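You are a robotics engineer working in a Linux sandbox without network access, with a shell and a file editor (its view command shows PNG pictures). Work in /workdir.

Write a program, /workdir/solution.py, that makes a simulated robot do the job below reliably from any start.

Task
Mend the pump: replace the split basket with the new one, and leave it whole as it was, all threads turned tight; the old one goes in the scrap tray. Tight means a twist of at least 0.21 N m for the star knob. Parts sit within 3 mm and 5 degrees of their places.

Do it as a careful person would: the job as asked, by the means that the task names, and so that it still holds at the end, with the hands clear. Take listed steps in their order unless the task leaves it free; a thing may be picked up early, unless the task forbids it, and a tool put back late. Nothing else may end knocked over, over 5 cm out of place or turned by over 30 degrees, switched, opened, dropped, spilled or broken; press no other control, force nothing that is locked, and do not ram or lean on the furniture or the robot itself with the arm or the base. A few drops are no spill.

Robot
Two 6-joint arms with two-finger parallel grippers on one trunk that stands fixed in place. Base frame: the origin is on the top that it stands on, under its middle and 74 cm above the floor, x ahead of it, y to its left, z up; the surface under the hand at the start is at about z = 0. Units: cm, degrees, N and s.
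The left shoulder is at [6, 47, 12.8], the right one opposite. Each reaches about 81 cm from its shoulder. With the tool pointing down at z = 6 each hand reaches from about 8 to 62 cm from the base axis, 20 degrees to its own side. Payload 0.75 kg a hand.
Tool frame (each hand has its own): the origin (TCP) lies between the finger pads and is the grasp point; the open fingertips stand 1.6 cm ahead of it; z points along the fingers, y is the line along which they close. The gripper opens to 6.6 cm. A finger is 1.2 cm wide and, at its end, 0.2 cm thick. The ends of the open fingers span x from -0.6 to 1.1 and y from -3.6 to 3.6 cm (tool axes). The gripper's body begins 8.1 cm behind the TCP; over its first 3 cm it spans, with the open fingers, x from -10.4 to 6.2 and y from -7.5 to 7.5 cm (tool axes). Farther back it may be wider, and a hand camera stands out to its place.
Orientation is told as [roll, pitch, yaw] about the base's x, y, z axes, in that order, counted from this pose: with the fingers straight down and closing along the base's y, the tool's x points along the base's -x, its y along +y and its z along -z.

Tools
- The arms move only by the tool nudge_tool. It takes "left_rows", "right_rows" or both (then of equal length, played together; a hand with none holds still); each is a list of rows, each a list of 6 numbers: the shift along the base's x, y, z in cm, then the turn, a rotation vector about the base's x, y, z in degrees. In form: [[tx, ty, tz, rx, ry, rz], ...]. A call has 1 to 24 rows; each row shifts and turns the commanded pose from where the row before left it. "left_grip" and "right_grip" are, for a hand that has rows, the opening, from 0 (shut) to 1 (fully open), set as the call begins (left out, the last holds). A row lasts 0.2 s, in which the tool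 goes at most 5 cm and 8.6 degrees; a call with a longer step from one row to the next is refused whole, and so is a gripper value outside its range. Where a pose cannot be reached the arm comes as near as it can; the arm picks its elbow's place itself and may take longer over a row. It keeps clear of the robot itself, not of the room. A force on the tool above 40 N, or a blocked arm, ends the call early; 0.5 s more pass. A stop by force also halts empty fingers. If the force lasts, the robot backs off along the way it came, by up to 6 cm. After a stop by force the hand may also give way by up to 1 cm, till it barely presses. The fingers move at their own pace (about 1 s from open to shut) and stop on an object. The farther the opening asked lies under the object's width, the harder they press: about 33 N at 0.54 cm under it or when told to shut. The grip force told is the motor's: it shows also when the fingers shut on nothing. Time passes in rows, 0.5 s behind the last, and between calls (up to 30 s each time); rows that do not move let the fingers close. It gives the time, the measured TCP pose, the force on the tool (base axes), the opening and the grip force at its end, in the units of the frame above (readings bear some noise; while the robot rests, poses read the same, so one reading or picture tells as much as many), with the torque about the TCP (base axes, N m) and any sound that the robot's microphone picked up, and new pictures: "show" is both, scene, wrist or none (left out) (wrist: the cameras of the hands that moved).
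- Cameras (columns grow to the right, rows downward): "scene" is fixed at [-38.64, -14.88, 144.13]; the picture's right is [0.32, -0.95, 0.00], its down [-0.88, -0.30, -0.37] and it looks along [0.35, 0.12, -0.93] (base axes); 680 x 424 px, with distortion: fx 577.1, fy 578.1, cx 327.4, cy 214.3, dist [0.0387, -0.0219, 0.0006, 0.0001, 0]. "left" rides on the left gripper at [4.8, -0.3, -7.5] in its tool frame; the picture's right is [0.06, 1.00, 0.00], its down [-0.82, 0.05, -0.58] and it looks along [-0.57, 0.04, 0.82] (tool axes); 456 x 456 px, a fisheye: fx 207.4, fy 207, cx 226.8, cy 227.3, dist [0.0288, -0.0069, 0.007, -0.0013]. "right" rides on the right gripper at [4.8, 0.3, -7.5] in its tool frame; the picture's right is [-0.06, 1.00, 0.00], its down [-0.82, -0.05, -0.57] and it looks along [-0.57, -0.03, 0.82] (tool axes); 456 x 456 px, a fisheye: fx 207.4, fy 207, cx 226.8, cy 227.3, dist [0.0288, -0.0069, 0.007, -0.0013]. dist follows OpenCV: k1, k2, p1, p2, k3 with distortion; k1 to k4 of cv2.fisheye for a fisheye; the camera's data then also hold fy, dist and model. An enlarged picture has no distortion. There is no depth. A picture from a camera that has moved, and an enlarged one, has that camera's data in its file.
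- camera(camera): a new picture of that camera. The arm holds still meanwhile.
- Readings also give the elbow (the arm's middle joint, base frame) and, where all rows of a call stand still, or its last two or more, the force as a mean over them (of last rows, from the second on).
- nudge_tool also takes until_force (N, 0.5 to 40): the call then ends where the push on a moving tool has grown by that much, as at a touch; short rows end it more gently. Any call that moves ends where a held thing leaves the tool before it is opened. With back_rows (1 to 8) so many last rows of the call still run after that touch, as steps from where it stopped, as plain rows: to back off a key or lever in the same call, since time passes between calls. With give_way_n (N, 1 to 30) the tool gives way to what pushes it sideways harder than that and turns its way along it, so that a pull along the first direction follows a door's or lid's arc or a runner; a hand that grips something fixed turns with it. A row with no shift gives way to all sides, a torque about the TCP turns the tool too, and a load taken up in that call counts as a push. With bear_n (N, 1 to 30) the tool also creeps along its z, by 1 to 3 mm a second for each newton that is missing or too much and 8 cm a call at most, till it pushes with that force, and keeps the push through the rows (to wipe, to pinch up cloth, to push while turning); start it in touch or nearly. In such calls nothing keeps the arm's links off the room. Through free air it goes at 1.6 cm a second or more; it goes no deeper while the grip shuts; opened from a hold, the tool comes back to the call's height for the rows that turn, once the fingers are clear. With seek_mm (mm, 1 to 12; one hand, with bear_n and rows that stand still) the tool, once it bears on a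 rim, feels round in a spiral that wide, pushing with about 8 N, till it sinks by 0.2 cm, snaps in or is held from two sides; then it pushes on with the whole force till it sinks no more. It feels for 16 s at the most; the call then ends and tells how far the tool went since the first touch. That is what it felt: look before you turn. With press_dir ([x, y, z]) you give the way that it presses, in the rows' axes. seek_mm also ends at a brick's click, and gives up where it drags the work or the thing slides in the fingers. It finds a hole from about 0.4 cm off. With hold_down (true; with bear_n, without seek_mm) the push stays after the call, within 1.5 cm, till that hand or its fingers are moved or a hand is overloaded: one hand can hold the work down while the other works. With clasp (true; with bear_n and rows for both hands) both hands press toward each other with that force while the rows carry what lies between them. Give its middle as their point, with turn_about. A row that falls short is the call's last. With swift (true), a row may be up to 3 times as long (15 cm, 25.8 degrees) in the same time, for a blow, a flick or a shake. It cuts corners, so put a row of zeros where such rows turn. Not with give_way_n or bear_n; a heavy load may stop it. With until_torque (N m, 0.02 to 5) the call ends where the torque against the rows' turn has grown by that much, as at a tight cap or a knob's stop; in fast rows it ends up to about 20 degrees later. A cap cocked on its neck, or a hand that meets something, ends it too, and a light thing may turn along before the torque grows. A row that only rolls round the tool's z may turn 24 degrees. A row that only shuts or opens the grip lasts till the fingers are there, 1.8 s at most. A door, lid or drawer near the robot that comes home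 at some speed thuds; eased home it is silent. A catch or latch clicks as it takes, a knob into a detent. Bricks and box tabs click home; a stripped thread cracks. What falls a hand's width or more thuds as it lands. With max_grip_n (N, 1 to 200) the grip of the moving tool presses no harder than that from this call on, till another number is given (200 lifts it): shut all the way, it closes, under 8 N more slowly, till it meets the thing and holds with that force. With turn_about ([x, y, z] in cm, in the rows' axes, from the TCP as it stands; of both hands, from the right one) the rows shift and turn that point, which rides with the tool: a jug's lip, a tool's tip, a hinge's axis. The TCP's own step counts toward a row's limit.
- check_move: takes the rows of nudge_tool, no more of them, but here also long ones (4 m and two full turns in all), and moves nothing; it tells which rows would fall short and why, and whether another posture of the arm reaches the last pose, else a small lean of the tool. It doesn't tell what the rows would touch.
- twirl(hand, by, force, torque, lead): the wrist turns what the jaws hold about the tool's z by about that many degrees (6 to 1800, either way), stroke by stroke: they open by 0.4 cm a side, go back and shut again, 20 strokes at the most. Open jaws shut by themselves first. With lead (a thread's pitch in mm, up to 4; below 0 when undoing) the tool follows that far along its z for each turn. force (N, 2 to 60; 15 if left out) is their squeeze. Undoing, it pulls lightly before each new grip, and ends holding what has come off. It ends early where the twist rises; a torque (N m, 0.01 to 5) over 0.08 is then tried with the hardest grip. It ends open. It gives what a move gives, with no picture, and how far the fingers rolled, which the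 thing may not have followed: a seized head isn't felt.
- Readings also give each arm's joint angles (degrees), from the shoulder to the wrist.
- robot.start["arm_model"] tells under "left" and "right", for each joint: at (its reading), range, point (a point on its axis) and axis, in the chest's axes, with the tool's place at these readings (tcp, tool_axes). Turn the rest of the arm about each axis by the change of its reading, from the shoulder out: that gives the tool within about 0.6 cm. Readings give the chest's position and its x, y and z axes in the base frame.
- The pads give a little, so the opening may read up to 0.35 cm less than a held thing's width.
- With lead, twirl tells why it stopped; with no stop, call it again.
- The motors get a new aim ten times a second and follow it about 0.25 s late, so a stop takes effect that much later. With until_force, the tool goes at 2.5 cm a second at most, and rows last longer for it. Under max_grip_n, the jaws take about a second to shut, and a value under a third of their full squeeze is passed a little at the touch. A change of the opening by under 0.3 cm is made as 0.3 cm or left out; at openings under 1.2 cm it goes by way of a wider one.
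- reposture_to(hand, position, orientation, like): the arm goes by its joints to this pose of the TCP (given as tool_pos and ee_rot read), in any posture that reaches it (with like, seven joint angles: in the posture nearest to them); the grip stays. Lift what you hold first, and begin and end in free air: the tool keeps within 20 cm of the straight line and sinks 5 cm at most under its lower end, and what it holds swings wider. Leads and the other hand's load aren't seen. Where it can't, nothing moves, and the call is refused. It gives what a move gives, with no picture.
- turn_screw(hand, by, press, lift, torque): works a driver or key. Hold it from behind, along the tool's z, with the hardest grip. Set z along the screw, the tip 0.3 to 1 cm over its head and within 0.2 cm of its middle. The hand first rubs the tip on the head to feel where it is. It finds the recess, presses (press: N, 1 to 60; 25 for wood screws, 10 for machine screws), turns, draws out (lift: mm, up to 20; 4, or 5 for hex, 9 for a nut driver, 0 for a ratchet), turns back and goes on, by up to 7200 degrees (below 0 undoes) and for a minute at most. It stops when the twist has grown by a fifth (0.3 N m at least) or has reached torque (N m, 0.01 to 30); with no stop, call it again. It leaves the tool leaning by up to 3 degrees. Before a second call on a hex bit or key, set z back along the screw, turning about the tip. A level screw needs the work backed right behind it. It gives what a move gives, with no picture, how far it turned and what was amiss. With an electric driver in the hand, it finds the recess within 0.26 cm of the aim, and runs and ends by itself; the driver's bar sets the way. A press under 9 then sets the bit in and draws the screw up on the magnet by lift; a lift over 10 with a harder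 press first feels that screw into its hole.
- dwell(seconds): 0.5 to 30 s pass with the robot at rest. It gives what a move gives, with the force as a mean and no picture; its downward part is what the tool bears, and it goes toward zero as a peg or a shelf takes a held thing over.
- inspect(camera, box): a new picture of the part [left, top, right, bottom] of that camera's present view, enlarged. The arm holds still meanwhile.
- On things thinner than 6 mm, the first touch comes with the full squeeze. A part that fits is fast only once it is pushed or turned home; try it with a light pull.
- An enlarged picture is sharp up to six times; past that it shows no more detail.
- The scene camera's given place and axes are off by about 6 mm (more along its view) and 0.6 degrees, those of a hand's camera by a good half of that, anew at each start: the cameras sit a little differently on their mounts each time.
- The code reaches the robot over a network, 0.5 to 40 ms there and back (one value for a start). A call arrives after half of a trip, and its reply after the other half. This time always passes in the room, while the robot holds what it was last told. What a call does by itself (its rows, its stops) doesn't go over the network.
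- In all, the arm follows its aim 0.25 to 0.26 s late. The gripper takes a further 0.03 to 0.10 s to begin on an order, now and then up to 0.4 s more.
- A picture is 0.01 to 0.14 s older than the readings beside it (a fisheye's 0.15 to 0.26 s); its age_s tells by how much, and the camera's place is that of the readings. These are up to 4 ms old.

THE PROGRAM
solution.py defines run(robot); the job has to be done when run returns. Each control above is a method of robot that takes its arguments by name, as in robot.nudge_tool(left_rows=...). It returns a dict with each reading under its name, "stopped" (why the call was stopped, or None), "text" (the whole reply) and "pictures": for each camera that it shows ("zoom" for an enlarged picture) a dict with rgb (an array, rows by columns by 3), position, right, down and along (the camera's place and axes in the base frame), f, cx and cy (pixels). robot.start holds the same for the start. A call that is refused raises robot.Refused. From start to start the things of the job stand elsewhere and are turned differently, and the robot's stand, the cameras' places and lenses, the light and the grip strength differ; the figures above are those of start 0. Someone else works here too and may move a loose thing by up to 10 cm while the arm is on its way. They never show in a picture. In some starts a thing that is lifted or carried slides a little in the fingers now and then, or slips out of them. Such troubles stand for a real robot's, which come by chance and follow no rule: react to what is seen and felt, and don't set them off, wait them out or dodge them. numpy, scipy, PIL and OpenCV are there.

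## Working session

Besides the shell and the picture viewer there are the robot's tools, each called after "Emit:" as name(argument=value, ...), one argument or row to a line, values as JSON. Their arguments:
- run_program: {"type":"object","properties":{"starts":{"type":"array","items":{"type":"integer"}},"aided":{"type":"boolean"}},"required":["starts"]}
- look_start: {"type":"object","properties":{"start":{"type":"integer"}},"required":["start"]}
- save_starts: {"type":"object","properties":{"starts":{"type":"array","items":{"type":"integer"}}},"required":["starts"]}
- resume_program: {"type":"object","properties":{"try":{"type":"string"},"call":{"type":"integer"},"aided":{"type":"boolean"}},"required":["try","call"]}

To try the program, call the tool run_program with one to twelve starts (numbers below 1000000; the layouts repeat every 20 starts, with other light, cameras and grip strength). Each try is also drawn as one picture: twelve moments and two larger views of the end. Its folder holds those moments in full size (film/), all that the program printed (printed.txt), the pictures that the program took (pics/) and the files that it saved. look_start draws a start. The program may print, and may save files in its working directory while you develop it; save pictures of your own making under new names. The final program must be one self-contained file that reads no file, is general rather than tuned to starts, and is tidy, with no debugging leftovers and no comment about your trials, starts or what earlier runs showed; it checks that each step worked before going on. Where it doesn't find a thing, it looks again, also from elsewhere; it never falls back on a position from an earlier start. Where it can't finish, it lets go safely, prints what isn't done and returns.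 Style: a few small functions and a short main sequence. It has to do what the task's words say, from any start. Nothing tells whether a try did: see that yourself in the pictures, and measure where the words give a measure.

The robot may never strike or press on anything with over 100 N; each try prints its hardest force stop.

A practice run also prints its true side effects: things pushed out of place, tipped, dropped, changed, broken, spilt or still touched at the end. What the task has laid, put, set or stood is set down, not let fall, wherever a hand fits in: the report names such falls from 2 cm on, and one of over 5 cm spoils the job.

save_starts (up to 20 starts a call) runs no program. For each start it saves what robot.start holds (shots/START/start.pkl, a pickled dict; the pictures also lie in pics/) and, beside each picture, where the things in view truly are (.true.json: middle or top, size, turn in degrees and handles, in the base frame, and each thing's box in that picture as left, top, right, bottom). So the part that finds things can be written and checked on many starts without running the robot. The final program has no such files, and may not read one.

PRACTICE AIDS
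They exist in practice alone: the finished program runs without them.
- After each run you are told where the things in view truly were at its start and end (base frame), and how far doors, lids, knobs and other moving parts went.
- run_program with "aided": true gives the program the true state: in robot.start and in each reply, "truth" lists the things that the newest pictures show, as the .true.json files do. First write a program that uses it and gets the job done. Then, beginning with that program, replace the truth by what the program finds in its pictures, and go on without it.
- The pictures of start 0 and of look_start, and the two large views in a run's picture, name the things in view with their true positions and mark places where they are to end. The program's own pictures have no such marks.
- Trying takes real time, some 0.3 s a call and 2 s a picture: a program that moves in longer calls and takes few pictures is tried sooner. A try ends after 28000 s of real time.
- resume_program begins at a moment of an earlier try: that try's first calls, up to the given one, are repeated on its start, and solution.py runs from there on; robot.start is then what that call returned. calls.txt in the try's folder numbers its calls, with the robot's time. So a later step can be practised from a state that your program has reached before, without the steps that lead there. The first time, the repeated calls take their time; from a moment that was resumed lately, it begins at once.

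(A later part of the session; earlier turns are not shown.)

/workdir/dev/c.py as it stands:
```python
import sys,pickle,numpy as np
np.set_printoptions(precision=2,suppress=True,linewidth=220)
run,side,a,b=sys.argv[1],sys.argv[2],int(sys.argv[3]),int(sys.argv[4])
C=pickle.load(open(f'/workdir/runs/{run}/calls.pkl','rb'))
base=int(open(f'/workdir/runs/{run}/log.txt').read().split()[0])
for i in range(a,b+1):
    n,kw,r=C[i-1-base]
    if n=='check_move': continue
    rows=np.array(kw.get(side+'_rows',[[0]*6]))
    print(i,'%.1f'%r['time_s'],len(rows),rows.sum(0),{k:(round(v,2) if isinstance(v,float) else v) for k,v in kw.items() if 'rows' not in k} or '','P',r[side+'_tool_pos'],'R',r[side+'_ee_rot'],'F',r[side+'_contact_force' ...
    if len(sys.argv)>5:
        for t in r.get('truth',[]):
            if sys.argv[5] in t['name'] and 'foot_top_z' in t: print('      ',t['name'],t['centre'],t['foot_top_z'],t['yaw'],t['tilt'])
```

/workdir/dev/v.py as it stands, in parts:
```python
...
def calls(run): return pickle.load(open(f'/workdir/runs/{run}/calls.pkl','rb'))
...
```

```bash
cd /workdir; python3 dev/c.py 034_start102 left 423 453 2>&1 | cut -c1-200;  python3 dev/c.py 034_start102 right 568 607 2>&1 | cut -c1-200
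```

```text
423 521.7 1 [-0.32  0.01 -2.24 -0.34 -0.3  -0.46]  P [16.32, 4.61, 19.39] R [1.3, 1.0, 0.8] F [2.4, -12.0, 1.4] M [0.01, 0.02, 0.01] w 1.33 
424 522.4 1 [0. 0. 0. 0. 0. 0.] {'show': 'wrist'} P [16.32, 4.62, 19.37] R [1.2, 1.0, 0.8] F [2.4, -12.2, 1.3] M [0.08, 0.02, 0.06] w 1.33 
425 523.4 1 [ 0.01 -0.1  -1.09  1.18  0.26 -0.09]  P [16.32, 4.62, 19.18] R [1.2, 1.0, 0.8] F [0.8, -3.0, 2.8] M [0.12, -0.04, -0.01] w 1.33 
426 524.1 1 [-0.01 -0.01 -0.4   0.29  0.04 -0.08]  P [16.32, 4.62, 18.94] R [1.4, 1.0, 0.8] F [0.7, -0.6, 1.6] M [0.04, 0.06, -0.03] w 1.33 
427 524.9 1 [-0.01 -0.01 -0.4   0.09  0.03 -0.07]  P [16.34, 4.52, 18.59] R [1.5, 1.0, 0.8] F [0.8, 0.2, 1.8] M [0.1, 0.1, -0.07] w 1.33 
428 525.6 1 [-0.05  0.17  0.22 -0.8  -0.17 -0.06]  P [16.32, 4.66, 18.0] R [1.8, 1.1, 0.9] F [1.9, -8.2, 1.8] M [0.08, 0.09, 0.11] w 1.33 
429 526.4 1 [-0.01 -0.05 -0.4  -0.3  -0.07 -0.13]  P [16.31, 4.68, 17.7] R [1.7, 1.1, 0.8] F [3.0, -9.7, 1.4] M [0.09, 0.12, 0.09] w 1.33 
430 527.1 1 [ 0.01 -0.14 -1.16  0.76  0.17 -0.02]  P [16.26, 4.57, 17.24] R [1.4, 1.0, 0.8] F [2.5, -3.0, 4.9] M [0.21, 0.22, 0.07] w 1.33 
431 527.9 1 [ 0.33  0.11 -0.32  0.19  0.06  0.36]  P [16.27, 4.55, 17.21] R [1.3, 1.2, 0.7] F [-0.3, -2.6, 8.2] M [0.24, 0.01, 0.01] w 1.33 
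432 528.9 1 [ 0.04  0.06 -0.21  0.2  -0.19  0.08]  P [16.64, 4.41, 17.17] R [0.8, 0.6, 1.2] F [-0.4, 8.5, -4.8] M [-0.06, 0.0, -0.06] w 1.33 STOP
433 530.1 3 [ 0.2  -0.14  7.17  0.96  1.01 -0.33]  P [16.66, 3.81, 24.56] R [1.0, 1.1, 0.8] F [-3.2, 10.1, -6.2] M [-0.05, -0.09, 0.11] w 1.33 
435 530.9 1 [-0.72  1.04 -2.24  0.09 -0.3  -0.64]  P [16.46, 4.59, 21.84] R [2.1, 1.4, 0.9] F [3.3, -11.3, 2.5] M [0.06, -0.05, 0.05] w 1.33 
436 531.6 1 [0. 0. 0. 0. 0. 0.] {'show': 'wrist'} P [16.43, 4.64, 21.82] R [2.1, 1.4, 0.8] F [2.3, -12.0, 2.2] M [0.1, -0.04, 0.04] w 1.33 
437 532.6 1 [ 0.17  0.01 -2.45 -0.83 -1.97  0.37]  P [16.46, 4.63, 19.42] R [0.9, -0.3, 0.3] F [3.3, -12.2, 1.0] M [0.0, 0.12, -0.11] w 1.33 
438 533.3 1 [ 0.54 -0.19 -0.48  0.77 -0.13  0.83]  P [16.58, 4.75, 19.41] R [1.1, -0.9, 0.9] F [0.2, 3.4, -2.6] M [-0.05, 0.05, -0.11] w 1.33 
439 534.0 1 [0. 0. 0. 0. 0. 0.] {'show': 'wrist'} P [16.59, 4.75, 19.41] R [1.1, -0.9, 1.0] F [-0.4, 2.7, -3.5] M [-0.07, 0.06, -0.1] w 1.33 
440 535.1 1 [-0.02 -0.12 -0.03  0.05  0.96 -0.61]  P [16.47, 4.79, 19.48] R [1.2, -0.3, 0.4] F [-2.6, 9.5, -4.8] M [-0.07, -0.11, 0.1] w 1.33 
441 535.9 1 [ 0.14 -0.15 -0.1  -0.01  0.22  0.96]  P [16.54, 4.65, 19.31] R [1.3, 0.0, 0.9] F [-2.2, 9.4, -4.7] M [0.08, 0.11, -0.1] w 1.33 
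442 536.6 1 [ 0.02  0.19 -0.73  0.42  0.06 -0.01]  P [16.58, 4.56, 18.98] R [1.1, 0.0, 0.9] F [0.4, -2.4, 2.6] M [0.11, 0.01, -0.03] w 1.33 
443 537.4 1 [ 0.02  0.18  0.27 -0.75 -0.32  0.  ]  P [16.59, 4.61, 18.56] R [1.1, 0.1, 1.0] F [0.7, -6.9, 1.2] M [0.11, 0.05, 0.0] w 1.33 
444 538.1 1 [-0.28 -0.04 -0.4   0.1  -0.17 -0.49]  P [16.6, 4.59, 18.27] R [1.1, 0.1, 1.0] F [1.1, -9.3, 1.7] M [0.08, 0.07, 0.08] w 1.33 
445 538.9 1 [ 0.01  0.05 -0.4   0.1  -0.17 -0.07]  P [16.57, 4.59, 17.96] R [1.0, 0.0, 0.9] F [1.0, -9.7, 3.0] M [0.04, 0.18, 0.04] w 1.33 
446 539.6 1 [ 0.06 -0.01 -1.1   1.09  0.15  0.04]  P [16.55, 4.59, 17.42] R [0.9, -0.1, 0.9] F [0.0, -4.2, 3.1] M [0.05, 0.02, 0.14] w 1.33 
447 540.3 1 [ 0.33  0.12 -0.4   0.29  0.03  0.42]  P [16.57, 4.6, 17.17] R [0.9, -0.2, 1.1] F [-1.0, -5.4, 3.5] M [0.04, 0.13, 0.08] w 1.33 
448 541.2 1 [ 0.04  0.05 -0.34  0.29  0.13 -0.18]  P [16.57, 4.6, 17.12] R [0.9, -0.2, 1.1] F [-0.4, -3.5, 5.9] M [0.11, 0.22, 0.3] w 1.33 
449 541.9 1 [ 0.04  0.05 -0.29  0.29  0.13 -0.13]  P [16.58, 4.61, 17.11] R [0.9, -0.1, 1.0] F [-0.8, -4.7, 7.5] M [0.08, 0.29, 0.25] w 1.33 
450 542.7 1 [ 0.03  0.04 -0.28  0.29  0.03 -0.03]  P [16.61, 4.61, 17.05] R [0.6, -0.1, 0.8] F [-1.6, -7.9, 15.4] M [0.3, 0.11, 0.3] w 1.33 
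451 543.4 1 [ 0.04 -0.16  0.46 -0.4  -0.1  -0.01]  P [16.61, 4.6, 17.05] R [0.8, -0.1, 0.8] F [-4.0, 2.7, 4.6] M [-0.41, -0.13, 0.25] w 1.33 
452 544.6 1 [0. 0. 0. 0. 0. 0.] {'left_grip': 0.56} P [16.82, 4.68, 16.84] R [1.2, -0.1, 0.9] F [-1.3, -5.2, 6.7] M [-0.03, 0.07, 0.2] w 3.69 
453 545.5 2 [-0.03  0.12  5.62 -0.79 -0.19 -0.34]  P [17.01, 5.02, 21.34] R [2.4, 0.0, 1.0] F [-1.7, 6.4, -4.6] M [-0.07, 0.06, 0.1] w 3.72 
568 714.1 6 [ -0.02   0.12 -14.25   1.05   1.     1.58] {'right_grip': 0.79} P [4.6, -25.51, 9.8] R [-3.5, 3.3, 91.3] F [-0.5, -0.1, 2.5] M [-0.08, -0.05, -0.04] w 5.24 
569 714.8 1 [0. 0. 0. 0. 0. 0.] {'show': 'wrist'} P [4.63, -25.48, 9.64] R [-3.5, 3.2, 91.4] F [-1.6, 1.7, 2.5] M [0.04, -0.01, -0.04] w 5.24 
570 715.9 2 [-0.17 -0.13 -3.98 -0.75 -0.07 -0.21]  P [4.6, -25.63, 5.75] R [-3.4, 3.8, 90.8] F [-0.7, 0.4, 3.0] M [-0.15, 0.07, -0.02] w 5.24 
571 716.9 1 [-0.15 -0.02 -2.27 -0.25  0.22  1.31]  P [4.28, -25.44, 3.4] R [-3.3, 4.1, 92.0] F [0.2, 0.3, 3.5] M [-0.12, -0.07, -0.06] w 5.24 
572 717.6 1 [ 0.29 -0.08  0.45  0.96  0.29 -0.91]  P [4.43, -25.67, 3.53] R [-3.1, 3.8, 91.9] F [-2.3, 5.6, -1.9] M [-0.11, -0.07, 0.03] w 5.24 
573 718.9 1 [0. 0. 0. 0. 0. 0.] {'right_grip': 0.0} P [4.45, -25.64, 3.55] R [-3.0, 3.5, 91.8] F [-1.6, 6.0, -0.2] M [-0.12, -0.1, 0.06] w 0.0 
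574 720.3 1 [0. 0. 0. 0. 0. 0.] {'right_grip': 0.76} P [4.51, -25.66, 3.56] R [-3.2, 3.5, 91.7] F [-0.8, 4.1, 0.0] M [0.1, 0.09, -0.05] w 4.99 
575 722.4 8 [ 0.19  0.52 20.9   0.28 -0.78 -2.58]  P [4.64, -25.1, 24.18] R [-3.9, 3.9, 89.3] F [-0.5, -0.5, -3.6] M [0.09, -0.09, -0.09] w 4.99 
577 724.3 6 [ -0.12  -0.85 -15.4   -1.54  -0.08   1.76] {'right_grip': 0.79} P [4.58, -25.6, 9.56] R [-3.8, 4.4, 90.4] F [-0.8, -0.1, 2.5] M [-0.06, -0.08, -0.02] w 5.3 
578 725.0 1 [0. 0. 0. 0. 0. 0.] {'show': 'wrist'} P [4.56, -25.58, 9.48] R [-3.8, 4.4, 90.4] F [-0.1, 0.7, 3.9] M [-0.12, -0.05, -0.05] w 5.3 
580 736.5 6 [ 0.07  0.18 15.36  2.11 -0.11 -1.8 ] {'right_grip': 0.79} P [4.66, -25.79, 23.92] R [-4.1, 3.5, 88.9] F [-0.7, 0.7, -2.9] M [0.06, 0.07, -0.05] w 5.3 
581 740.7 18 [  6.23   9.84  -0.31   4.15  -7.73 -99.63] {'right_grip': 0.79} P [10.76, -16.14, 24.03] R [-5.9, -5.5, -10.2] F [-1.0, -4.1, -2.9] M [-0.03, 0.0, 0.1] w 5.3 
582 742.7 7 [ -0.28  -0.59 -16.84   1.41   2.05   1.98] {'right_grip': 0.79} P [10.41, -16.58, 7.55] R [-4.3, -3.2, -8.8] F [-1.2, 0.8, 2.0] M [-0.03, -0.05, -0.04] w 5.3 
583 743.4 1 [0. 0. 0. 0. 0. 0.] {'show': 'wrist'} P [10.4, -16.61, 7.43] R [-4.3, -3.1, -8.8] F [-0.2, 1.2, 2.9] M [-0.1, -0.07, -0.04] w 5.3 
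584 753.5 2 [ 0.12 -0.04 -4.09  0.07 -0.03  1.3 ]  P [10.57, -16.55, 3.53] R [-4.3, -3.4, -8.0] F [-0.5, 0.7, 2.4] M [-0.1, 0.1, -0.09] w 5.3 
585 754.3 1 [-0.18 -0.11 -2.37  0.15  0.63  0.52]  P [10.44, -16.61, 1.41] R [-4.0, -2.8, -7.2] F [-0.3, 0.4, 12.2] M [-0.36, 0.02, -0.1] w 5.33 
586 755.1 1 [-0.24 -0.02 -0.25 -0.22 -0.06 -0.28]  P [10.44, -16.61, 1.41] R [-4.0, -2.7, -7.2] F [0.2, -1.0, 19.8] M [-0.66, 0.26, -0.04] w 5.36 
587 755.8 1 [ 0.02 -0.06 -0.25 -0.26 -0.21 -0.13]  P [10.46, -16.61, 1.41] R [-3.9, -2.8, -7.4] F [0.1, -4.3, 24.5] M [-0.74, 0.28, 0.11] w 5.36 
588 756.6 1 [-0.03 -0.05 -0.25 -0.34 -0.01 -0.02]  P [10.47, -16.6, 1.42] R [-3.9, -3.1, -7.5] F [1.6, -7.4, 33.6] M [-0.95, 0.54, 0.06] w 5.39 
589 757.8 1 [ 0.12 -0.09 -0.26 -0.31  0.42  0.11]  P [10.46, -16.7, 1.42] R [-4.1, -2.9, -7.5] F [-0.9, -12.4, 37.9] M [-0.55, 0.3, -0.1] w 5.21 
590 758.7 1 [-0.23  0.06 -0.26 -0.13  0.07  0.47]  P [10.42, -16.73, 1.41] R [-4.3, -2.8, -7.4] F [0.5, -2.8, 0.0] M [0.18, 0.04, 0.01] w 5.12 STOP
591 759.5 1 [0. 0. 0. 0. 0. 0.] {'right_grip': 0.76} P [10.44, -16.74, 1.43] R [-4.4, -2.9, -7.4] F [0.0, -2.2, -0.7] M [0.14, 0.04, -0.02] w 5.08 
592 761.8 9 [ 0.29  0.25 23.15  0.9  -1.   -2.52]  P [10.64, -16.12, 23.93] R [-3.9, -4.0, -9.9] F [0.8, 0.4, -3.7] M [0.1, -0.02, 0.04] w 5.08 
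594 763.9 7 [ -0.14  -0.96 -17.61  -1.7    1.02   1.85] {'right_grip': 0.79} P [10.5, -17.14, 7.44] R [-4.4, -3.2, -8.1] F [-0.5, 0.8, 2.6] M [-0.06, -0.02, 0.02] w 5.08 
595 764.6 1 [0. 0. 0. 0. 0. 0.] {'show': 'wrist'} P [10.48, -17.12, 7.36] R [-4.4, -3.1, -8.2] F [-0.3, 0.8, 3.1] M [-0.12, -0.05, -0.06] w 5.08 
596 774.3 2 [-0.25  0.5  -3.83  0.22 -0.16  0.06]  P [10.52, -16.6, 3.51] R [-4.3, -3.0, -8.3] F [1.0, 0.2, 2.6] M [-0.07, 0.06, 0.03] w 5.08 
597 775.0 1 [-0.15 -0.07 -2.16  0.11  0.07  0.29]  P [10.32, -16.8, 1.4] R [-4.0, -3.0, -8.0] F [2.4, 0.1, 12.1] M [-0.43, 0.17, 0.03] w 5.12 
598 776.0 1 [ 0.25  0.52  0.17  0.35  0.16 -0.14]  P [10.3, -16.79, 1.42] R [-4.4, -3.0, -8.0] F [-1.4, -11.0, 12.1] M [0.48, -0.12, -0.09] w 5.18 
599 776.7 1 [ 0.08  0.15 -0.08  0.3   0.05 -0.  ]  P [10.3, -16.78, 1.42] R [-4.4, -2.9, -8.0] F [-2.7, -14.9, 14.1] M [0.56, -0.14, -0.12] w 5.15 
600 777.5 1 [ 0.07  0.11 -0.07  0.19 -0.05 -0.01]  P [10.3, -16.76, 1.43] R [-4.7, -2.9, -8.0] F [-2.2, -16.0, 15.6] M [0.58, -0.16, -0.09] w 5.12 
601 778.2 1 [ 0.05 -0.22 -0.24  0.04 -0.07  0.04]  P [10.3, -16.76, 1.41] R [-4.2, -2.8, -8.0] F [-4.1, -10.1, 21.3] M [0.14, -0.04, -0.03] w 5.08 
602 779.0 1 [ 0.11  0.38  0.09  0.4  -0.16 -0.02]  P [10.28, -16.76, 1.41] R [-4.3, -2.8, -8.0] F [-4.3, -21.3, 18.8] M [0.7, -0.03, -0.11] w 5.08 
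603 779.7 1 [ 0.09  0.09 -0.06  0.08 -0.13 -0.01]  P [10.28, -16.74, 1.41] R [-4.3, -2.8, -8.0] F [-5.2, -20.9, 22.5] M [0.35, -0.11, -0.12] w 5.05 
604 780.4 1 [ 0.09  0.07 -0.06  0.08 -0.13 -0.01]  P [10.28, -16.73, 1.41] R [-4.3, -2.8, -8.0] F [-5.1, -21.1, 25.7] M [0.37, -0.06, -0.17] w 5.02 
605 781.7 1 [ 0.09  0.06 -0.06  0.08 -0.13 -0.01]  P [10.3, -16.68, 1.41] R [-4.2, -3.1, -7.7] F [-4.8, -23.0, 27.4] M [0.19, 0.37, 0.01] w 4.99 
606 783.6 1 [0. 0. 0. 0. 0. 0.] {'right_grip': 0.0} P [10.31, -16.61, 1.42] R [-4.2, -3.0, -7.2] F [-5.6, -20.1, 28.3] M [-0.32, 0.28, 0.07] w 3.84 
607 784.3 1 [ 0.09  0.13  3.51  0.88 -0.33 -0.29]  P [10.7, -16.12, 3.42] R [-3.0, -3.4, -7.9] F [0.8, 0.3, -4.8] M [0.08, 0.02, 0.03] w 3.81 
```

```bash
cd /workdir; f=runs/034_start111/log.txt; n=$(grep -n "STEP 8" $f | head -1| cut -d: -f1); sed -n "$n,$((n+22))p" $f | cut -c1-180; grep -n "see_leaflet\|easiest" $f | head -20 | cut -c1-180; python3 - <<'E'
from PIL import Image
Image.open('/workdir/runs/034_start111/film/'+sorted(__import__('os').listdir('/workdir/runs/034_start111/film'))[-1]).save('/workdir/pics/a.png')
E
```

```text
 527 669.3 === STEP 8 fit the right star knob
 527 669.3 transfer right right star knob
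 530 674.6   take right right star knob
 530 674.6     approach right right star knob
 531 674.6       easiest -> (8.36 -11.61 -0.08 y-60 t0.0) (0.00 0.00 3.80 y-0 t0.0) tool (8.36 -11.61 3.72 y-60 t0.0) q [ 86.  10. 116.  -2.  55. 144.]
 535 681.5       locate right star knob pic54 1 [0.] False
 535 681.5       find right star knob
 535 681.5         locate right star knob pic54 52 [0.87 0.81 0.4  0.39] (5.75 -4.31 3.43 y96 t0.0) tilt 180
 535 681.5       FAILED easiest the right hand cannot get at the right star knob's place
 535 681.5       FAILED easiest the right hand cannot get at the right star knob's place
 535 681.5       FAILED approach the right hand cannot get at the right star knob's place
 535 681.5     FAILED take the right hand cannot get at the right star knob's place
 537 694.2   take right right star knob
 537 694.2     approach right right star knob
 537 694.2       FAILED easiest the right hand cannot get at the right star knob's place
 537 694.2       FAILED easiest the right hand cannot get at the right star knob's place
 537 694.2       FAILED approach the right hand cannot get at the right star knob's place
 537 694.2     FAILED take the right hand cannot get at the right star knob's place
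 539 696.5   take right right star knob
 539 696.5     approach right right star knob
 539 696.5       FAILED easiest the right hand cannot get at the right star knob's place
 539 696.5       FAILED easiest the right hand cannot get at the right star knob's place
 539 696.5       FAILED approach the right hand cannot get at the right star knob's place
21:  54  79.0   see_leaflet ->  
22:  57  82.9   see_leaflet ->  
23:  58  82.9   easiest -> (-0.80 -21.20 0.00 y90 t0.0) (0.00 0.00 5.35 y-0 t0.0) tool (-0.80 -21.20 5.35 y90 t0.0) q [105.  -6. 134.  -3.  54.  13.]
28:  63  90.5   see_leaflet ->  (39.00 32.00 0.00 y-3 t0.0)
29:  66  94.4   see_leaflet ->  (39.00 32.00 0.00 y-3 t0.0)
30:  67  94.4   easiest -> (12.40 21.20 0.00 y-60 t0.0) (0.00 0.00 3.80 y-0 t0.0) tool (12.40 21.20 3.80 y-60 t0.0) q [ 76.  -5. 135.  -2.  48.  15.]
34:  68  94.4       easiest -> (20.27 5.27 13.30 y179 t0.0) (0.00 0.00 3.80 y-0 t0.0) tool (20.27 5.27 17.10 y179 t0.0) q [  71.   16.   80.   -2.   82. -112.]
129: 182 237.8   see_leaflet ->  (39.00 32.00 0.00 y-3 t0.0)
130: 185 241.7   see_leaflet ->  (39.00 32.00 0.00 y-3 t0.0)
131: 185 241.7   FAILED easiest the right hand cannot get at the right star knob's place
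132: 186 241.7   easiest -> (8.40 -11.60 0.00 y-60 t0.0) (0.00 0.00 3.80 y-0 t0.0) tool (8.40 -11.60 3.80 y-60 t0.0) q [ 86.  10. 116.  -3.  55. 144.]
136: 187 241.7       easiest -> (20.74 -7.20 13.30 y1 t0.0) (0.00 0.00 3.80 y-0 t0.0) tool (20.74 -7.20 17.10 y1 t0.0) q [70. 13. 84. -3. 84. 67.]
231: 298 384.1   see_leaflet ->  (39.00 32.00 0.00 y-3 t0.0)
232: 301 388.0   see_leaflet ->  (39.00 32.00 0.00 y-3 t0.0)
233: 302 388.0   easiest -> (-3.60 -22.80 0.00 y120 t0.0) (0.00 0.00 5.35 y-0 t0.0) tool (-3.60 -22.80 5.35 y120 t0.0) q [112.  -8. 135.  -3.  54. -10.]
237: 303 388.0       easiest -> (20.61 -0.37 11.80 y1 t0.0) (0.00 0.00 5.35 y-0 t0.0) tool (20.61 -0.37 17.15 y1 t0.0) q [73. 27. 63. -2. 91. 70.]
259: 325 413.7       easiest -> (20.65 -0.47 6.70 y76 t0.0) (0.63 0.00 7.17 y-0 t5.0) tool (20.65 -0.47 13.90 y76 t5.0) q [72. 23. 75. -2. 78. -6.]
269: 340 429.2     easiest -> (24.22 -25.49 0.40 y45 t0.0) (0.57 -0.02 6.96 y0 t4.2) tool (24.26 -25.44 7.38 y45 t4.2) q [ 50.  -9. 131.  -3.  54.   3.]
285: 359 449.1       easiest -> (27.43 23.40 0.36 y-45 t0.0) (1.25 0.00 7.09 y-0 t10.0) tool (27.43 23.40 7.56 y-45 t10.0) q [ 48.  -6. 129.  -3.  46.   2.]
295: 369 459.4       easiest -> (20.09 -1.61 6.70 y-76 t0.0) (1.20 0.02 7.09 y0 t9.6) tool (20.09 -1.61 13.89 y-76 t9.6) q [74. 23. 75. -2. 70. -4.]
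```

View /workdir/pics/a.png

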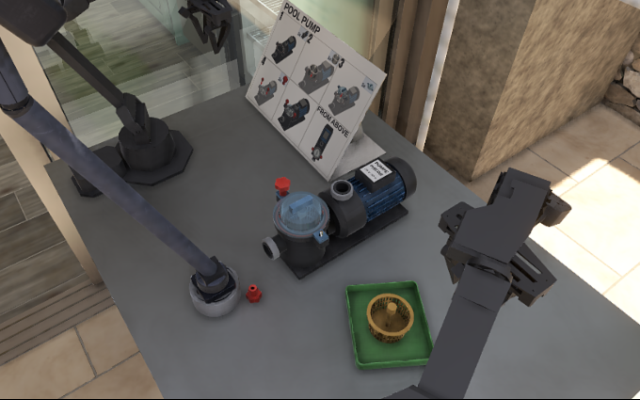

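```bash
cd /workdir; f=runs/034_start105/log.txt; sed -n "108,156p" $f | cut -c1-180; python3 dev/c.py 034_start105 left 168 176 2>&1 | cut -c1-200; python3 dev/c.py 034_start105 right 404 420 2>&1 | cut -c1-200
```

```text
 160 208.6       shift -> 0.00 
 161 209.3       shift -> -0.00 
 163 212.3       roll ->  by -180 q6 -130 M 0.12
 164 213.1       settle ->  e [-0.09  0.08  0.18  0.03  0.09 -0.59]
 165 214.0       close_on ->  w 2.81 (-0.07 6.82 18.02 y169 t0.2)
 166 216.1       roll ->  by 180 q6 47 M -0.13
 167 216.8       shift -> 0.19 
 168 217.6       shift -> -0.21 
 170 220.6       roll ->  by -180 q6 -131 M 0.08
 171 221.3       settle ->  e [-0.11  0.04  0.15 -0.14 -0.08 -0.13]
 172 222.4       close_on ->  w 2.81 (-0.09 6.81 17.78 y168 t0.2)
 173 224.7       !! stopped stopped in row 6 (left hand): the held thing left the tool; the commanded pose is now the measured one
 173 224.7       roll ->  by 180 q6 -3 M 0.05
 174 225.4       shift -> 0.48 
 175 226.3     FAILED shift the left star knob slipped out of the fingers
 175 226.3     FAILED take the left star knob slipped out of the fingers
 177 228.6   take left left star knob
 177 228.6     approach left left star knob
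 178 228.6       easiest -> (26.11 0.38 13.30 y179 t0.0) (0.00 0.00 3.80 y-0 t0.0) tool (26.11 0.38 17.10 y179 t0.0) q [  67.   32.   55.   -2.   95. -121.]
 182 235.7       see_pump -> False q0.38 pic17 tool (0.02 6.92 21.14 y180 t0.3)
 182 235.7       see_pump -> False q0.50 pic17 tool (0.02 6.92 21.14 y180 t0.3)
 182 235.7       find_pump left
 187 245.8         see_pump -> True q0.79 pic18 tool (-6.02 31.29 33.17 y0 t0.2)
 187 245.8       FAILED approach the pump was not where it had been
 187 245.8     FAILED take the pump was not where it had been
 189 264.2   take left left star knob
 189 264.2     approach left left star knob
 190 264.2       easiest -> (25.85 -0.37 13.30 y180 t0.0) (0.00 0.00 3.80 y-0 t0.0) tool (25.85 -0.37 17.10 y180 t0.0) q [  67.   33.   53.   -2.   97. -119.]
 194 272.9       see_pump -> True q0.80 pic19 tool (-0.02 6.48 20.89 y180 t0.3)
 194 272.9       measure left left star knob -> (25.78 -0.16 13.69 y-173 t0.1) 0.93 pic19 d [ 0.08 -0.02  0.39  0.08  0.05  6.85]
 195 274.1     settle ->  e [ 0.04 -0.18 -0.31  0.36  0.03 -0.82]
 197 275.6     settle ->  e [-0.03 -0.04  0.01 -0.53 -0.1   0.37]
 198 276.7     close_on ->  w 2.81 (-0.02 6.81 17.10 y-173 t0.4)
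 198 276.7     unscrew left left star knob (25.86 -0.18 17.10 y-173 t0.0)
 199 279.0       roll ->  by 180 q6 68 M -0.11
 200 279.8       shift -> 0.37 
 201 280.7     shift -> 3.01 
 203 282.6     measure left left star knob -> (25.59 1.15 21.21 y7 t0.9) 0.94 pic20 d [-0.08 -0.01  0.46 -0.19  2.77  0.11]
 203 282.6     see_load -> True off [-0.1   0.   -0.46  0.19  2.77 -0.11]
 203 282.6   stand left (19.20 24.00 0.00 y-90 t0.0)
 206 289.1     measure left left star knob -> (18.67 24.40 4.89 y-91 t0.6) 0.94 pic21 d [-0.01 -0.01  0.02 -0.23 -0.02  0.12]
 206 289.1     see_load -> True off [-0.09  0.   -0.48  0.41  2.75 -0.24]
 207 290.1     settle ->  e [ 0.03  0.07  0.28 -0.07 -0.22  0.15]
 212 293.7     shift -> 0.00 
 212 293.7     sink -> 0.73 e [ 0.07 -0.03  0.74 -0.13 -0.29 -0.15] F [0.6, 0.3, -2.2]
 213 294.8     let_go ->  
 214 295.8     shift -> 4.57 
 215 296.5     locate left star knob pic22 1 [0.79] (19.27 23.93 0.04 y-89 t0.0) tilt 0
 215 296.5 === STEP 2 take off the right star knob
168 217.6 1 [-0.1   0.24  0.04 -0.41 -0.18 -0.04]  P [26.45, 1.42, 18.57] R [2.5, -0.3, -18.4] F [5.6, -10.9, 3.5] M [0.1, -0.01, -0.07] w 2.81 
169 218.5 1 [0. 0. 0. 0. 0. 0.] {'left_grip': 0.7} P [26.43, 1.41, 18.55] R [2.5, -0.2, -18.4] F [3.7, -9.5, 2.9] M [0.11, -0.06, -0.01] w 4.61 
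170 220.6 8 [   0.      0.      0.      5.73    1.41 -179.9 ]  P [26.48, 1.44, 18.29] R [-2.6, 0.4, 162.4] F [3.8, -9.4, 0.8] M [-0.03, -0.12, 0.08] w 4.61 
171 221.3 1 [ 0.38  0.07 -1.39  1.21  0.8  -0.33]  P [26.41, 1.47, 17.86] R [-2.8, 0.1, 161.5] F [1.6, -4.7, 3.1] M [0.11, 0.02, 0.11] w 4.61 
172 222.4 1 [0. 0. 0. 0. 0. 0.] {'left_grip': 0.0} P [26.43, 1.44, 17.74] R [-2.7, 0.1, 161.2] F [2.4, -8.4, 6.6] M [0.12, 0.05, 0.09] w 2.81 
173 224.7 8 [  0.     0.     0.    -3.22  -5.18 179.9 ]  P [27.8, 2.41, 17.87] R [2.4, 2.9, -67.7] F [2.0, -5.4, 1.6] M [0.03, 0.06, 0.05] w 0.0 STOP
174 225.4 1 [ 0.05 -0.12  0.23  0.2   0.1   0.04]  P [27.75, 2.48, 18.35] R [2.3, 3.2, -67.7] F [-5.9, 12.0, -4.5] M [-0.07, -0.02, -0.02] w 0.0 
175 226.3 2 [-0.   -0.03  2.92  0.06  0.07  0.23]  P [27.81, 2.37, 21.24] R [2.3, 3.1, -67.4] F [-4.9, 13.6, -5.7] M [-0.08, 0.0, 0.1] w 0.0 
176 227.7 1 [0. 0. 0. 0. 0. 0.] {'left_grip': 0.76} P [27.87, 2.23, 21.22] R [2.4, 3.1, -67.6] F [-1.7, 1.7, 0.1] M [0.07, 0.14, 0.0] w 4.99 
404 517.0 1 [ 0.58  0.39  0.56 -0.04 -0.97 -0.51]  P [30.41, -38.15, 12.28] R [2.1, 1.5, 14.2] F [-5.4, -3.6, -2.2] M [0.01, 0.09, 0.07] w 1.55 
405 517.7 1 [0. 0. 0. 0. 0. 0.] {'show': 'wrist'} P [30.47, -38.12, 12.28] R [2.0, 1.4, 14.2] F [-4.9, -3.1, -2.1] M [0.06, 0.11, 0.06] w 1.55 
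406 518.7 2 [-0.32 -0.02 -4.03  0.16 -0.25  0.37]  P [30.61, -38.03, 8.82] R [2.1, 0.6, 14.2] F [0.8, 1.1, 2.7] M [-0.1, 0.05, -0.08] w 1.55 
407 519.4 1 [-0.1  -0.03 -0.4  -0.01 -0.26 -0.06]  P [30.52, -38.05, 8.42] R [2.0, 0.2, 14.3] F [1.6, -0.1, 3.2] M [0.04, 0.1, -0.03] w 1.55 
408 520.1 1 [ 0.06 -0.19 -0.4  -0.03  0.15 -0.61]  P [30.38, -38.05, 8.08] R [2.2, 0.1, 14.2] F [1.1, 1.4, 2.3] M [-0.1, 0.06, 0.07] w 1.55 
409 520.8 1 [ 0.15 -0.05 -0.4  -0.37  0.16 -0.08]  P [30.61, -38.11, 7.58] R [1.8, 0.3, 13.9] F [0.5, -0.2, 1.5] M [0.06, 0.09, 0.07] w 1.55 
410 521.6 1 [-0.1   0.07 -0.4   0.26  0.11  0.56]  P [30.7, -38.07, 7.44] R [1.8, 0.1, 14.2] F [1.1, -1.3, 13.4] M [0.13, 0.16, 0.03] w 1.55 
411 522.3 1 [ 0.41  0.14  0.94  0.5  -1.45  0.02]  P [30.67, -38.02, 7.59] R [2.0, -0.2, 14.2] F [4.4, 0.7, -2.0] M [0.0, -0.09, 0.05] w 1.55 
412 523.4 1 [0. 0. 0. 0. 0. 0.] {'right_grip': 0.61} P [30.63, -38.02, 7.61] R [2.1, -0.1, 14.2] F [0.3, -0.6, -2.8] M [-0.03, -0.11, 0.04] w 4.06 
413 524.3 2 [-0.04  0.06  5.1   0.26 -0.18  0.39]  P [30.47, -37.96, 12.34] R [2.4, 0.2, 14.6] F [-1.1, -1.4, -5.1] M [0.03, -0.03, 0.01] w 4.06 
414 525.1 1 [0. 0. 0. 0. 0. 0.] {'show': 'wrist'} P [30.46, -37.97, 12.39] R [2.4, 0.3, 14.6] F [0.2, -1.1, -5.0] M [0.0, -0.11, 0.01] w 4.06 
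415 527.2 6 [-0.12  0.17 12.19  0.01 -0.75  1.07] {'right_grip': 1.0} P [30.77, -37.6, 24.53] R [2.2, -0.8, 15.9] F [-0.7, -0.5, -5.2] M [0.13, 0.0, 0.09] w 6.6 
416 529.3 8 [-11.35  14.17   8.1   -1.93   2.79 -14.86] {'right_grip': 1.0} P [19.51, -23.51, 33.41] R [-0.1, 1.4, 1.1] F [-3.3, -5.2, -7.1] M [0.11, -0.05, 0.15] w 6.6 
417 530.0 1 [-0.28 -0.71 -0.17  2.11 -0.05 -0.6 ] {'right_grip': 1.0} P [19.24, -23.78, 33.32] R [1.9, 0.9, 0.7] F [2.6, 6.3, 4.3] M [-0.1, -0.02, -0.04] w 6.6 
418 530.7 1 [0. 0. 0. 0. 0. 0.] {'show': 'wrist'} P [19.2, -23.82, 33.31] R [2.0, 0.9, 0.7] F [3.2, 6.5, 5.6] M [-0.06, -0.02, 0.01] w 6.6 
419 532.3 1 [0. 0. 0. 0. 0. 0.] {'right_grip': 0.58} P [19.16, -23.8, 33.27] R [2.1, 1.1, 0.7] F [1.1, 4.1, 3.0] M [-0.01, -0.03, 0.07] w 3.8 
420 533.0 1 [ 0.23  0.37 -0.15 -0.87  0.7   0.03]  P [19.21, -23.73, 33.02] R [1.2, 1.7, 0.7] F [-2.8, -5.1, -8.2] M [0.09, -0.04, 0.09] w 3.8 
```

```bash
cd /workdir; cat > solution.py <<'E'
import numpy as np
def run(robot):
    def show(tag, r):
        t=[x for x in r.get('truth') or [] if x['name']=='split basket']
        print(tag, r['right_tool_pos'], r['right_width'], r['right_grasp_force'], r['right_contact_force'], [(x['centre'],x['foot_top_z'],x['tilt']) for x in t])
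    Z=[0]*6
    show('start', robot.nudge_tool(right_rows=[Z], show='wrist'))
    robot.inspect(camera='right', box=[170,160,290,280])
    show('open', robot.nudge_tool(right_rows=[Z], right_grip=0.61, show='wrist'))
    robot.inspect(camera='right', box=[150,160,290,300])
    show('up', robot.nudge_tool(right_rows=[[0,0,2,0,0,0]], show='wrist'))
    robot.inspect(camera='right', box=[150,160,290,300])
    show('up', robot.nudge_tool(right_rows=[[0,0,2,0,0,0]], show='both'))
    show('down', robot.nudge_tool(right_rows=[[0,0,-2,0,0,0]]*2, show='wrist'))
    show('side', robot.nudge_tool(right_rows=[[0,-1,0,0,0,0]], show='wrist'))
    show('up', robot.nudge_tool(right_rows=[[0,0,2,0,0,0]], show='wrist'))
E
```

```text
(no output)
```

Emit:
resume_program(
  try="034_start105",
  call=411,
  aided=true,
)

```text
start 105: the program ran to its end; ended at 528 s after 10 calls; force stops 0; side effects: poolpump split is still touched; picture: runs/035_start105/film.png
truly, at the start (base frame, cm): new basket middle [9.5, 12.2, 4.0], turned -49.0 degrees; strainer lid middle [26.0, -6.0, 14.4], turned -90.0 degrees; star knob middle [26.0, 0.8, 15.1], turned -90.0 degrees; star knob middle [26.0, -12.8, 15.1], turned -90.0 degrees; poolpump scrap top [30.5, -37.9, 0.4], turned -74.0 degrees; scrap tray middle [30.5, -37.9, 1.4], turned -74.0 degrees; garden sliding door middle [51.7, 71.3, 39.4], slid to 125.0 (shut 0.0, open 125.0); pool pump middle [36.4, -6.0, 7.3], turned -90.0 degrees; pool pump leaflet middle [56.9, 27.7, 13.3], turned -92.0 degrees
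truly, at the end (base frame, cm): new basket middle [9.5, 12.2, 4.0], turned -49.0 degrees; strainer lid middle [7.6, -21.4, 2.6], turned 0.0 degrees; star knob middle [18.8, 24.5, 1.8], turned 60.0 degrees; star knob middle [22.4, -25.1, 1.8], turned -30.0 degrees; split basket middle [30.8, -40.8, 6.3], turned -135.0 degrees; poolpump scrap top [30.5, -37.9, 0.4], turned -74.0 degrees; scrap tray middle [30.5, -37.9, 1.4], turned -74.0 degrees; pool pump middle [36.3, -6.3, 7.3], turned -89.0 degrees; pool pump leaflet middle [56.9, 27.7, 13.3], turned -92.0 degrees; garden sliding door middle [51.7, 71.3, 39.4], slid to 125.0 (shut 0.0, open 125.0)
truly, parts that move: garden sliding door slides from 0 (shut) to 1250 (open) mm: 1250 at the start, 1250 to 1250 on the way, 1250 at the end
start [30.67, -37.99, 7.64] 1.55 33.3 [3.1, -0.2, -2.4] [([30.8, -38.2, 4.6], [0.5, 8.6], 0)]
open [30.64, -38.0, 7.64] 4.06 0.0 [0.2, 0.8, -2.9] [([31.1, -39.5, 4.5], [0.3, 8.7], 2)]
up [30.48, -38.04, 9.48] 4.06 0.1 [-0.8, 0.4, -4.4] [([31.0, -39.9, 6.3], [1.3, 11.3], 10)]
up [30.51, -38.0, 11.36] 4.06 0.1 [-0.1, -0.6, -5.5] [([31.1, -40.0, 8.2], [3.0, 13.3], 12)]
down [30.78, -37.96, 8.41] 4.06 0.1 [1.0, 0.2, 2.4] [([31.3, -39.6, 5.3], [0.7, 9.8], 5)]
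side [30.69, -38.71, 8.12] 4.06 0.0 [4.9, 2.8, 1.0] [([31.3, -40.5, 4.9], [0.0, 9.9], 9)]
up [30.23, -38.93, 9.52] 4.06 0.0 [-0.4, 0.3, -5.0] [([30.8, -40.8, 6.3], [1.2, 11.4], 11)]
```

```bash
cd /workdir; ls runs/035_start105/pics | grep png; python3 - <<'E'
from PIL import Image
import glob
fs=sorted(glob.glob('/workdir/runs/035_start105/pics/*zoom*.png'))
ims=[Image.open(f).resize((600,600)) for f in fs]
W=Image.new('RGB',(600*len(ims),600))
for k,i in enumerate(ims): W.paste(i,(600*k,0))
W.save('/workdir/pics/m.png')
E
```

```text
458_right.png
459_zoom.png
460_right.png
461_zoom.png
462_right.png
463_zoom.png
464_right.png
464_scene.png
465_right.png
466_right.png
467_right.png
```

View /workdir/pics/m.png

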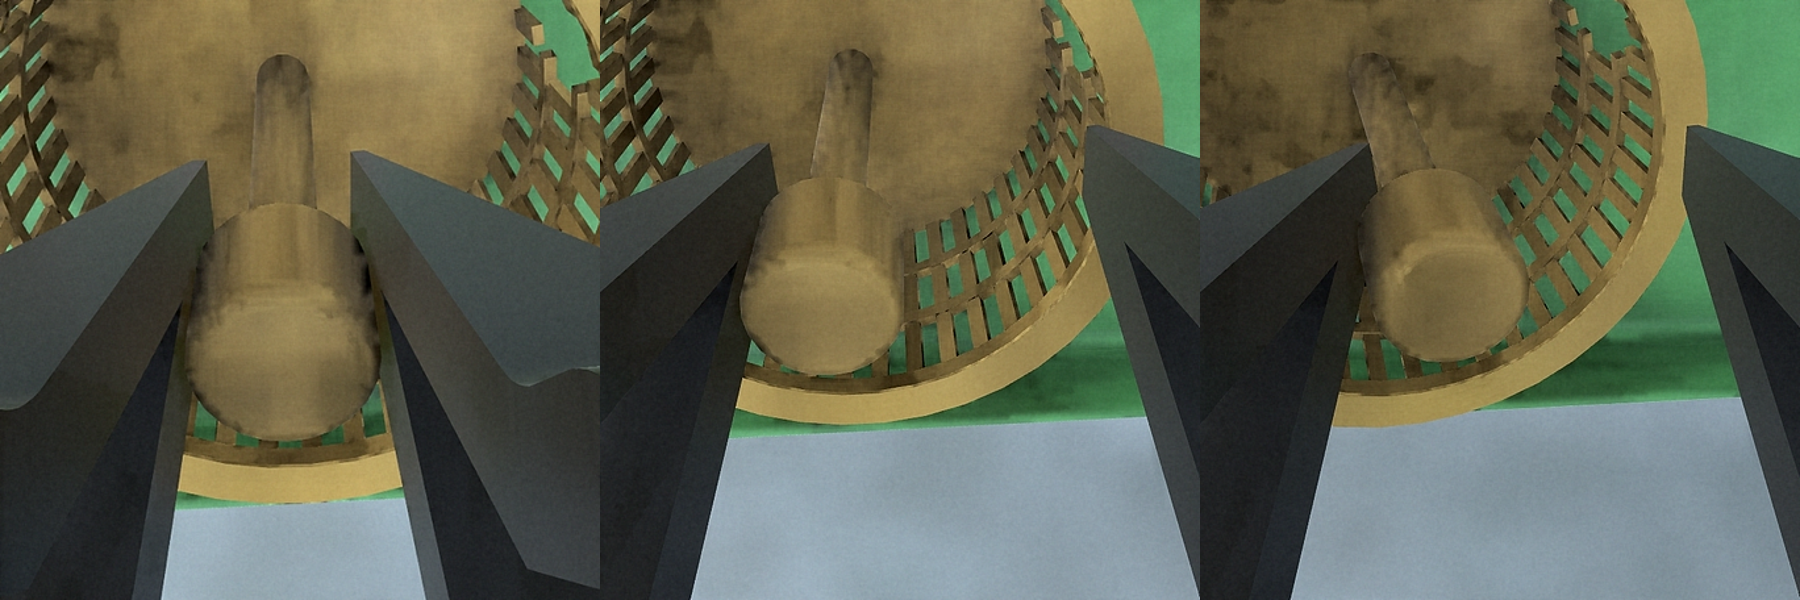

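```bash
cd /workdir; cat > solution.py <<'E'
import numpy as np
def run(robot):
    def show(tag, r):
        t=[x for x in r.get('truth') or [] if x['name']=='split basket']
        print(tag, r['right_tool_pos'], r['right_width'], r['right_grasp_force'], r['right_contact_force'], [(x['centre'],x['foot_top_z'],x['tilt']) for x in t])
    Z=[0]*6
    N=lambda tag,rows,**k: show(tag, robot.nudge_tool(right_rows=rows, show='wrist', **k))
    N('open',[Z],right_grip=0.61)
    N('down',[[0,0,-1,0,0,0]])
    N('down',[[0,0,-0.5,0,0,0]])
    N('up',[[0,0,3,0,0,0]])
    N('down',[[0,0,-2,0,0,0]])
    N('shut',[Z],right_grip=0,max_grip_n=8)
    N('open',[Z],right_grip=0.61)
    N('up',[[0,0,2,0,0,0]])
    N('down',[[0,0,-2,0,0,0]])
    N('roll',[[0,0,0,0,0,20]]*2)
    N('up',[[0,0,2,0,0,0]])
E
```

```text
(no output)
```

Emit:
resume_program(
  try="034_start105",
  call=411,
  aided=true,
)

```text
start 105: the program ran to its end; ended at 533 s after 11 calls; force stops 0; side effects: poolpump split is still touched; poolpump split does not stay where it was left; picture: runs/036_start105/film.png
truly, at the start (base frame, cm): new basket middle [9.5, 12.2, 4.0], turned -49.0 degrees; strainer lid middle [26.0, -6.0, 14.4], turned -90.0 degrees; star knob middle [26.0, 0.8, 15.1], turned -90.0 degrees; star knob middle [26.0, -12.8, 15.1], turned -90.0 degrees; poolpump scrap top [30.5, -37.9, 0.4], turned -74.0 degrees; scrap tray middle [30.5, -37.9, 1.4], turned -74.0 degrees; garden sliding door middle [51.7, 71.3, 39.4], slid to 125.0 (shut 0.0, open 125.0); pool pump middle [36.4, -6.0, 7.3], turned -90.0 degrees; pool pump leaflet middle [56.9, 27.7, 13.3], turned -92.0 degrees
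truly, at the end (base frame, cm): new basket middle [9.5, 12.2, 4.0], turned -49.0 degrees; strainer lid middle [7.6, -21.4, 2.6], turned 0.0 degrees; star knob middle [18.8, 24.5, 1.8], turned 60.0 degrees; star knob middle [22.4, -25.1, 1.8], turned -30.0 degrees; split basket middle [32.0, -39.1, 5.7], turned -111.0 degrees; poolpump scrap top [30.5, -37.9, 0.4], turned -74.0 degrees; scrap tray middle [30.5, -37.9, 1.4], turned -74.0 degrees; pool pump middle [36.3, -6.3, 7.3], turned -89.0 degrees; pool pump leaflet middle [56.9, 27.7, 13.3], turned -92.0 degrees; garden sliding door middle [51.7, 71.3, 39.4], slid to 125.0 (shut 0.0, open 125.0)
truly, parts that move: garden sliding door slides from 0 (shut) to 1250 (open) mm: 1250 at the start, 1250 to 1250 on the way, 1250 at the end
open [30.64, -38.0, 7.64] 4.06 0.1 [1.2, -1.2, -2.8] [([31.1, -39.5, 4.5], [0.3, 8.7], 2)]
down [30.97, -37.91, 7.23] 4.06 0.0 [0.7, 0.3, 4.0] [([31.4, -39.3, 4.4], [0.4, 8.4], 0)]
down [30.96, -37.92, 6.76] 4.06 0.0 [0.5, 1.0, 3.7] [([31.4, -39.3, 4.4], [0.4, 8.4], 0)]
up [30.49, -38.04, 8.87] 4.06 0.1 [-1.0, 0.4, -4.7] [([31.4, -40.4, 5.6], [-0.6, 11.9], 24)]
down [30.8, -37.94, 7.84] 4.06 0.0 [1.5, 0.3, 3.0] [([31.4, -39.1, 4.8], [0.4, 9.3], 4)]
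shut [30.7, -38.01, 7.66] 1.61 7.3 [-0.5, 0.0, 1.1] [([31.1, -38.3, 4.5], [0.3, 8.8], 2)]
open [30.67, -37.96, 7.63] 4.01 0.1 [-1.2, 0.3, 1.1] [([31.4, -39.3, 4.5], [0.3, 8.7], 2)]
up [30.34, -38.05, 8.95] 4.01 0.0 [-0.5, 1.2, -5.1] [([31.1, -40.1, 5.7], [0.1, 11.3], 17)]
down [30.91, -37.9, 7.95] 4.01 0.0 [1.1, 0.2, 3.1] [([31.6, -39.3, 4.8], [0.6, 9.0], 2)]
roll [30.33, -37.92, 7.42] 4.01 0.1 [-6.6, -0.6, -1.3] [([31.6, -38.6, 4.4], [0.4, 8.4], 0)]
up [30.25, -37.93, 9.03] 4.01 0.0 [-0.3, 1.0, -5.6] [([32.0, -39.1, 5.7], [0.2, 11.2], 18)]
```

```bash
cd /workdir; cat > solution.py <<'E'
import numpy as np, pickle
def run(robot):
    def show(tag, r):
        t=[x for x in r.get('truth') or [] if x['name']=='split basket']
        print(tag, r['right_tool_pos'], r['right_width'], r['right_grasp_force'], r['right_contact_force'], [(x['centre'],x['foot_top_z'],x['tilt']) for x in t])
    C=pickle.load(open('/workdir/runs/034_start105/calls.pkl','rb'))
    for k in range(396,415):
        n,kw,_=C[k-1]
        if n!='nudge_tool': continue
        if k==396: kw['max_grip_n']=14
        if k in (396,397,411,412): kw['show']='wrist'
        show(k, robot.nudge_tool(**kw))
E
python3 - <<'E'
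import pickle,glob,numpy as np
for r in sorted(glob.glob('/workdir/runs/034_*')):
    L=[l for l in open(r+'/log.txt') if 'close_on ->' in l]
    w=[float(l.split(' w ')[1].split()[0]) for l in L]
    C=pickle.load(open(r+'/calls.pkl','rb'))
    print(r[-3:], [x for x in w if x<2.5], max(c[2].get('left_grasp_force',0) for c in C), max(c[2].get('right_grasp_force',0) for c in C))
E
```

```text
100 [1.32, 1.65, 1.65, 1.32, 1.45] 34.0 33.7
101 [1.33, 1.63, 1.63, 1.33] 33.7 34.0
102 [1.33, 1.64, 1.64, 1.33] 33.9 33.7
103 [1.32, 1.56, 1.63, 1.32] 33.9 33.9
104 [1.31, 1.63] 33.8 33.7
105 [1.33, 1.55] 33.7 33.6
106 [1.31, 1.63, 1.63, 1.31] 33.8 34.0
107 [1.33, 1.62, 1.62, 1.33] 33.9 33.9
108 [1.32, 1.64, 1.62, 1.32] 33.5 33.6
109 [1.31, 1.63, 1.63, 1.31] 33.8 33.3
110 [1.31, 1.56, 1.63, 1.31] 34.1 33.7
111 [1.32, 1.61, 1.63, 1.32] 33.8 33.8
```

Emit:
resume_program(
  try="034_start105",
  call=395,
  aided=true,
)

```text
start 105: the program ran to its end; ended at 526 s after 18 calls; force stops 0; side effects: poolpump split is still touched; picture: runs/037_start105/film.png
truly, at the start (base frame, cm): new basket middle [9.5, 12.2, 4.0], turned -49.0 degrees; strainer lid middle [26.0, -6.0, 14.4], turned -90.0 degrees; star knob middle [26.0, 0.8, 15.1], turned -90.0 degrees; star knob middle [26.0, -12.8, 15.1], turned -90.0 degrees; poolpump scrap top [30.5, -37.9, 0.4], turned -74.0 degrees; scrap tray middle [30.5, -37.9, 1.4], turned -74.0 degrees; garden sliding door middle [51.7, 71.3, 39.4], slid to 125.0 (shut 0.0, open 125.0); pool pump middle [36.4, -6.0, 7.3], turned -90.0 degrees; pool pump leaflet middle [56.9, 27.7, 13.3], turned -92.0 degrees
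truly, at the end (base frame, cm): new basket middle [9.5, 12.2, 4.0], turned -49.0 degrees; strainer lid middle [7.6, -21.4, 2.6], turned 0.0 degrees; star knob middle [18.8, 24.5, 1.8], turned 60.0 degrees; star knob middle [22.4, -25.1, 1.8], turned -30.0 degrees; split basket middle [31.1, -40.2, 9.2], turned -135.0 degrees; poolpump scrap top [30.5, -37.9, 0.4], turned -74.0 degrees; scrap tray middle [30.5, -37.9, 1.4], turned -74.0 degrees; pool pump middle [36.3, -6.3, 7.3], turned -89.0 degrees; pool pump leaflet middle [56.9, 27.7, 13.3], turned -92.0 degrees; garden sliding door middle [51.7, 71.3, 39.4], slid to 125.0 (shut 0.0, open 125.0)
truly, parts that move: garden sliding door slides from 0 (shut) to 1250 (open) mm: 1250 at the start, 1250 to 1250 on the way, 1250 at the end
396 [25.56, -6.29, 13.93] 1.55 12.9 [-0.9, 1.0, 2.8] [([26.0, -6.4, 10.7], [6.7, 14.7], 0)]
397 [25.61, -6.23, 21.55] 1.55 12.9 [-1.2, -1.9, -4.7] [([26.0, -6.3, 18.3], [14.3, 22.4], 0)]
398 [25.67, -6.16, 25.13] 1.55 13.7 [-6.3, -11.0, -6.5] [([26.1, -6.2, 21.9], [17.9, 25.9], 0)]
399 [25.68, -6.14, 25.13] 1.55 13.1 [-4.3, -6.3, -3.7] [([26.1, -6.2, 21.9], [17.9, 25.9], 0)]
401 [30.38, -37.79, 25.19] 1.55 13.1 [6.3, 2.7, 3.2] [([30.7, -38.0, 22.1], [18.0, 26.3], 1)]
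402 [30.14, -38.16, 12.24] 1.55 12.9 [1.0, 1.8, 3.0] [([30.2, -38.4, 9.2], [5.0, 13.3], 1)]
403 [30.15, -38.16, 12.19] 1.54 12.8 [0.6, 1.6, 3.3] [([30.2, -38.4, 9.1], [5.0, 13.3], 1)]
404 [30.37, -38.11, 12.25] 1.54 13.2 [-5.5, -4.0, -4.1] [([30.5, -38.4, 9.2], [5.0, 13.4], 2)]
405 [30.38, -38.1, 12.26] 1.54 12.8 [-3.8, -2.8, -2.5] [([30.5, -38.4, 9.2], [5.0, 13.4], 2)]
406 [30.62, -38.0, 8.83] 1.54 12.2 [1.2, -1.4, 2.5] [([30.7, -38.3, 5.8], [1.7, 9.8], 1)]
407 [30.46, -38.07, 8.41] 1.54 13.3 [2.5, -0.5, 2.8] [([30.6, -38.3, 5.3], [1.3, 9.4], 0)]
408 [30.48, -38.02, 8.06] 1.54 12.7 [0.3, 1.6, 3.2] [([30.6, -38.3, 5.0], [1.0, 9.1], 0)]
409 [30.56, -38.09, 7.6] 1.54 13.5 [0.8, 0.6, 2.6] [([30.7, -38.3, 4.5], [0.5, 8.6], 0)]
410 [30.63, -38.07, 7.43] 1.54 13.5 [0.8, -0.7, 11.3] [([30.7, -38.3, 4.4], [0.4, 8.4], 0)]
411 [30.58, -37.98, 7.49] 1.54 13.4 [1.8, 1.6, -3.6] [([30.7, -38.2, 4.4], [0.4, 8.4], 0)]
412 [30.57, -37.96, 7.55] 4.04 0.2 [1.8, -0.5, -2.4] [([31.0, -39.5, 4.5], [0.4, 8.6], 1)]
413 [30.47, -38.01, 12.37] 4.04 0.0 [0.6, -1.8, -4.8] [([31.0, -39.9, 9.2], [4.3, 14.1], 9)]
414 [30.46, -38.01, 12.45] 4.04 0.0 [-0.8, -1.2, -5.2] [([31.1, -40.2, 9.2], [3.6, 14.9], 18)]
```

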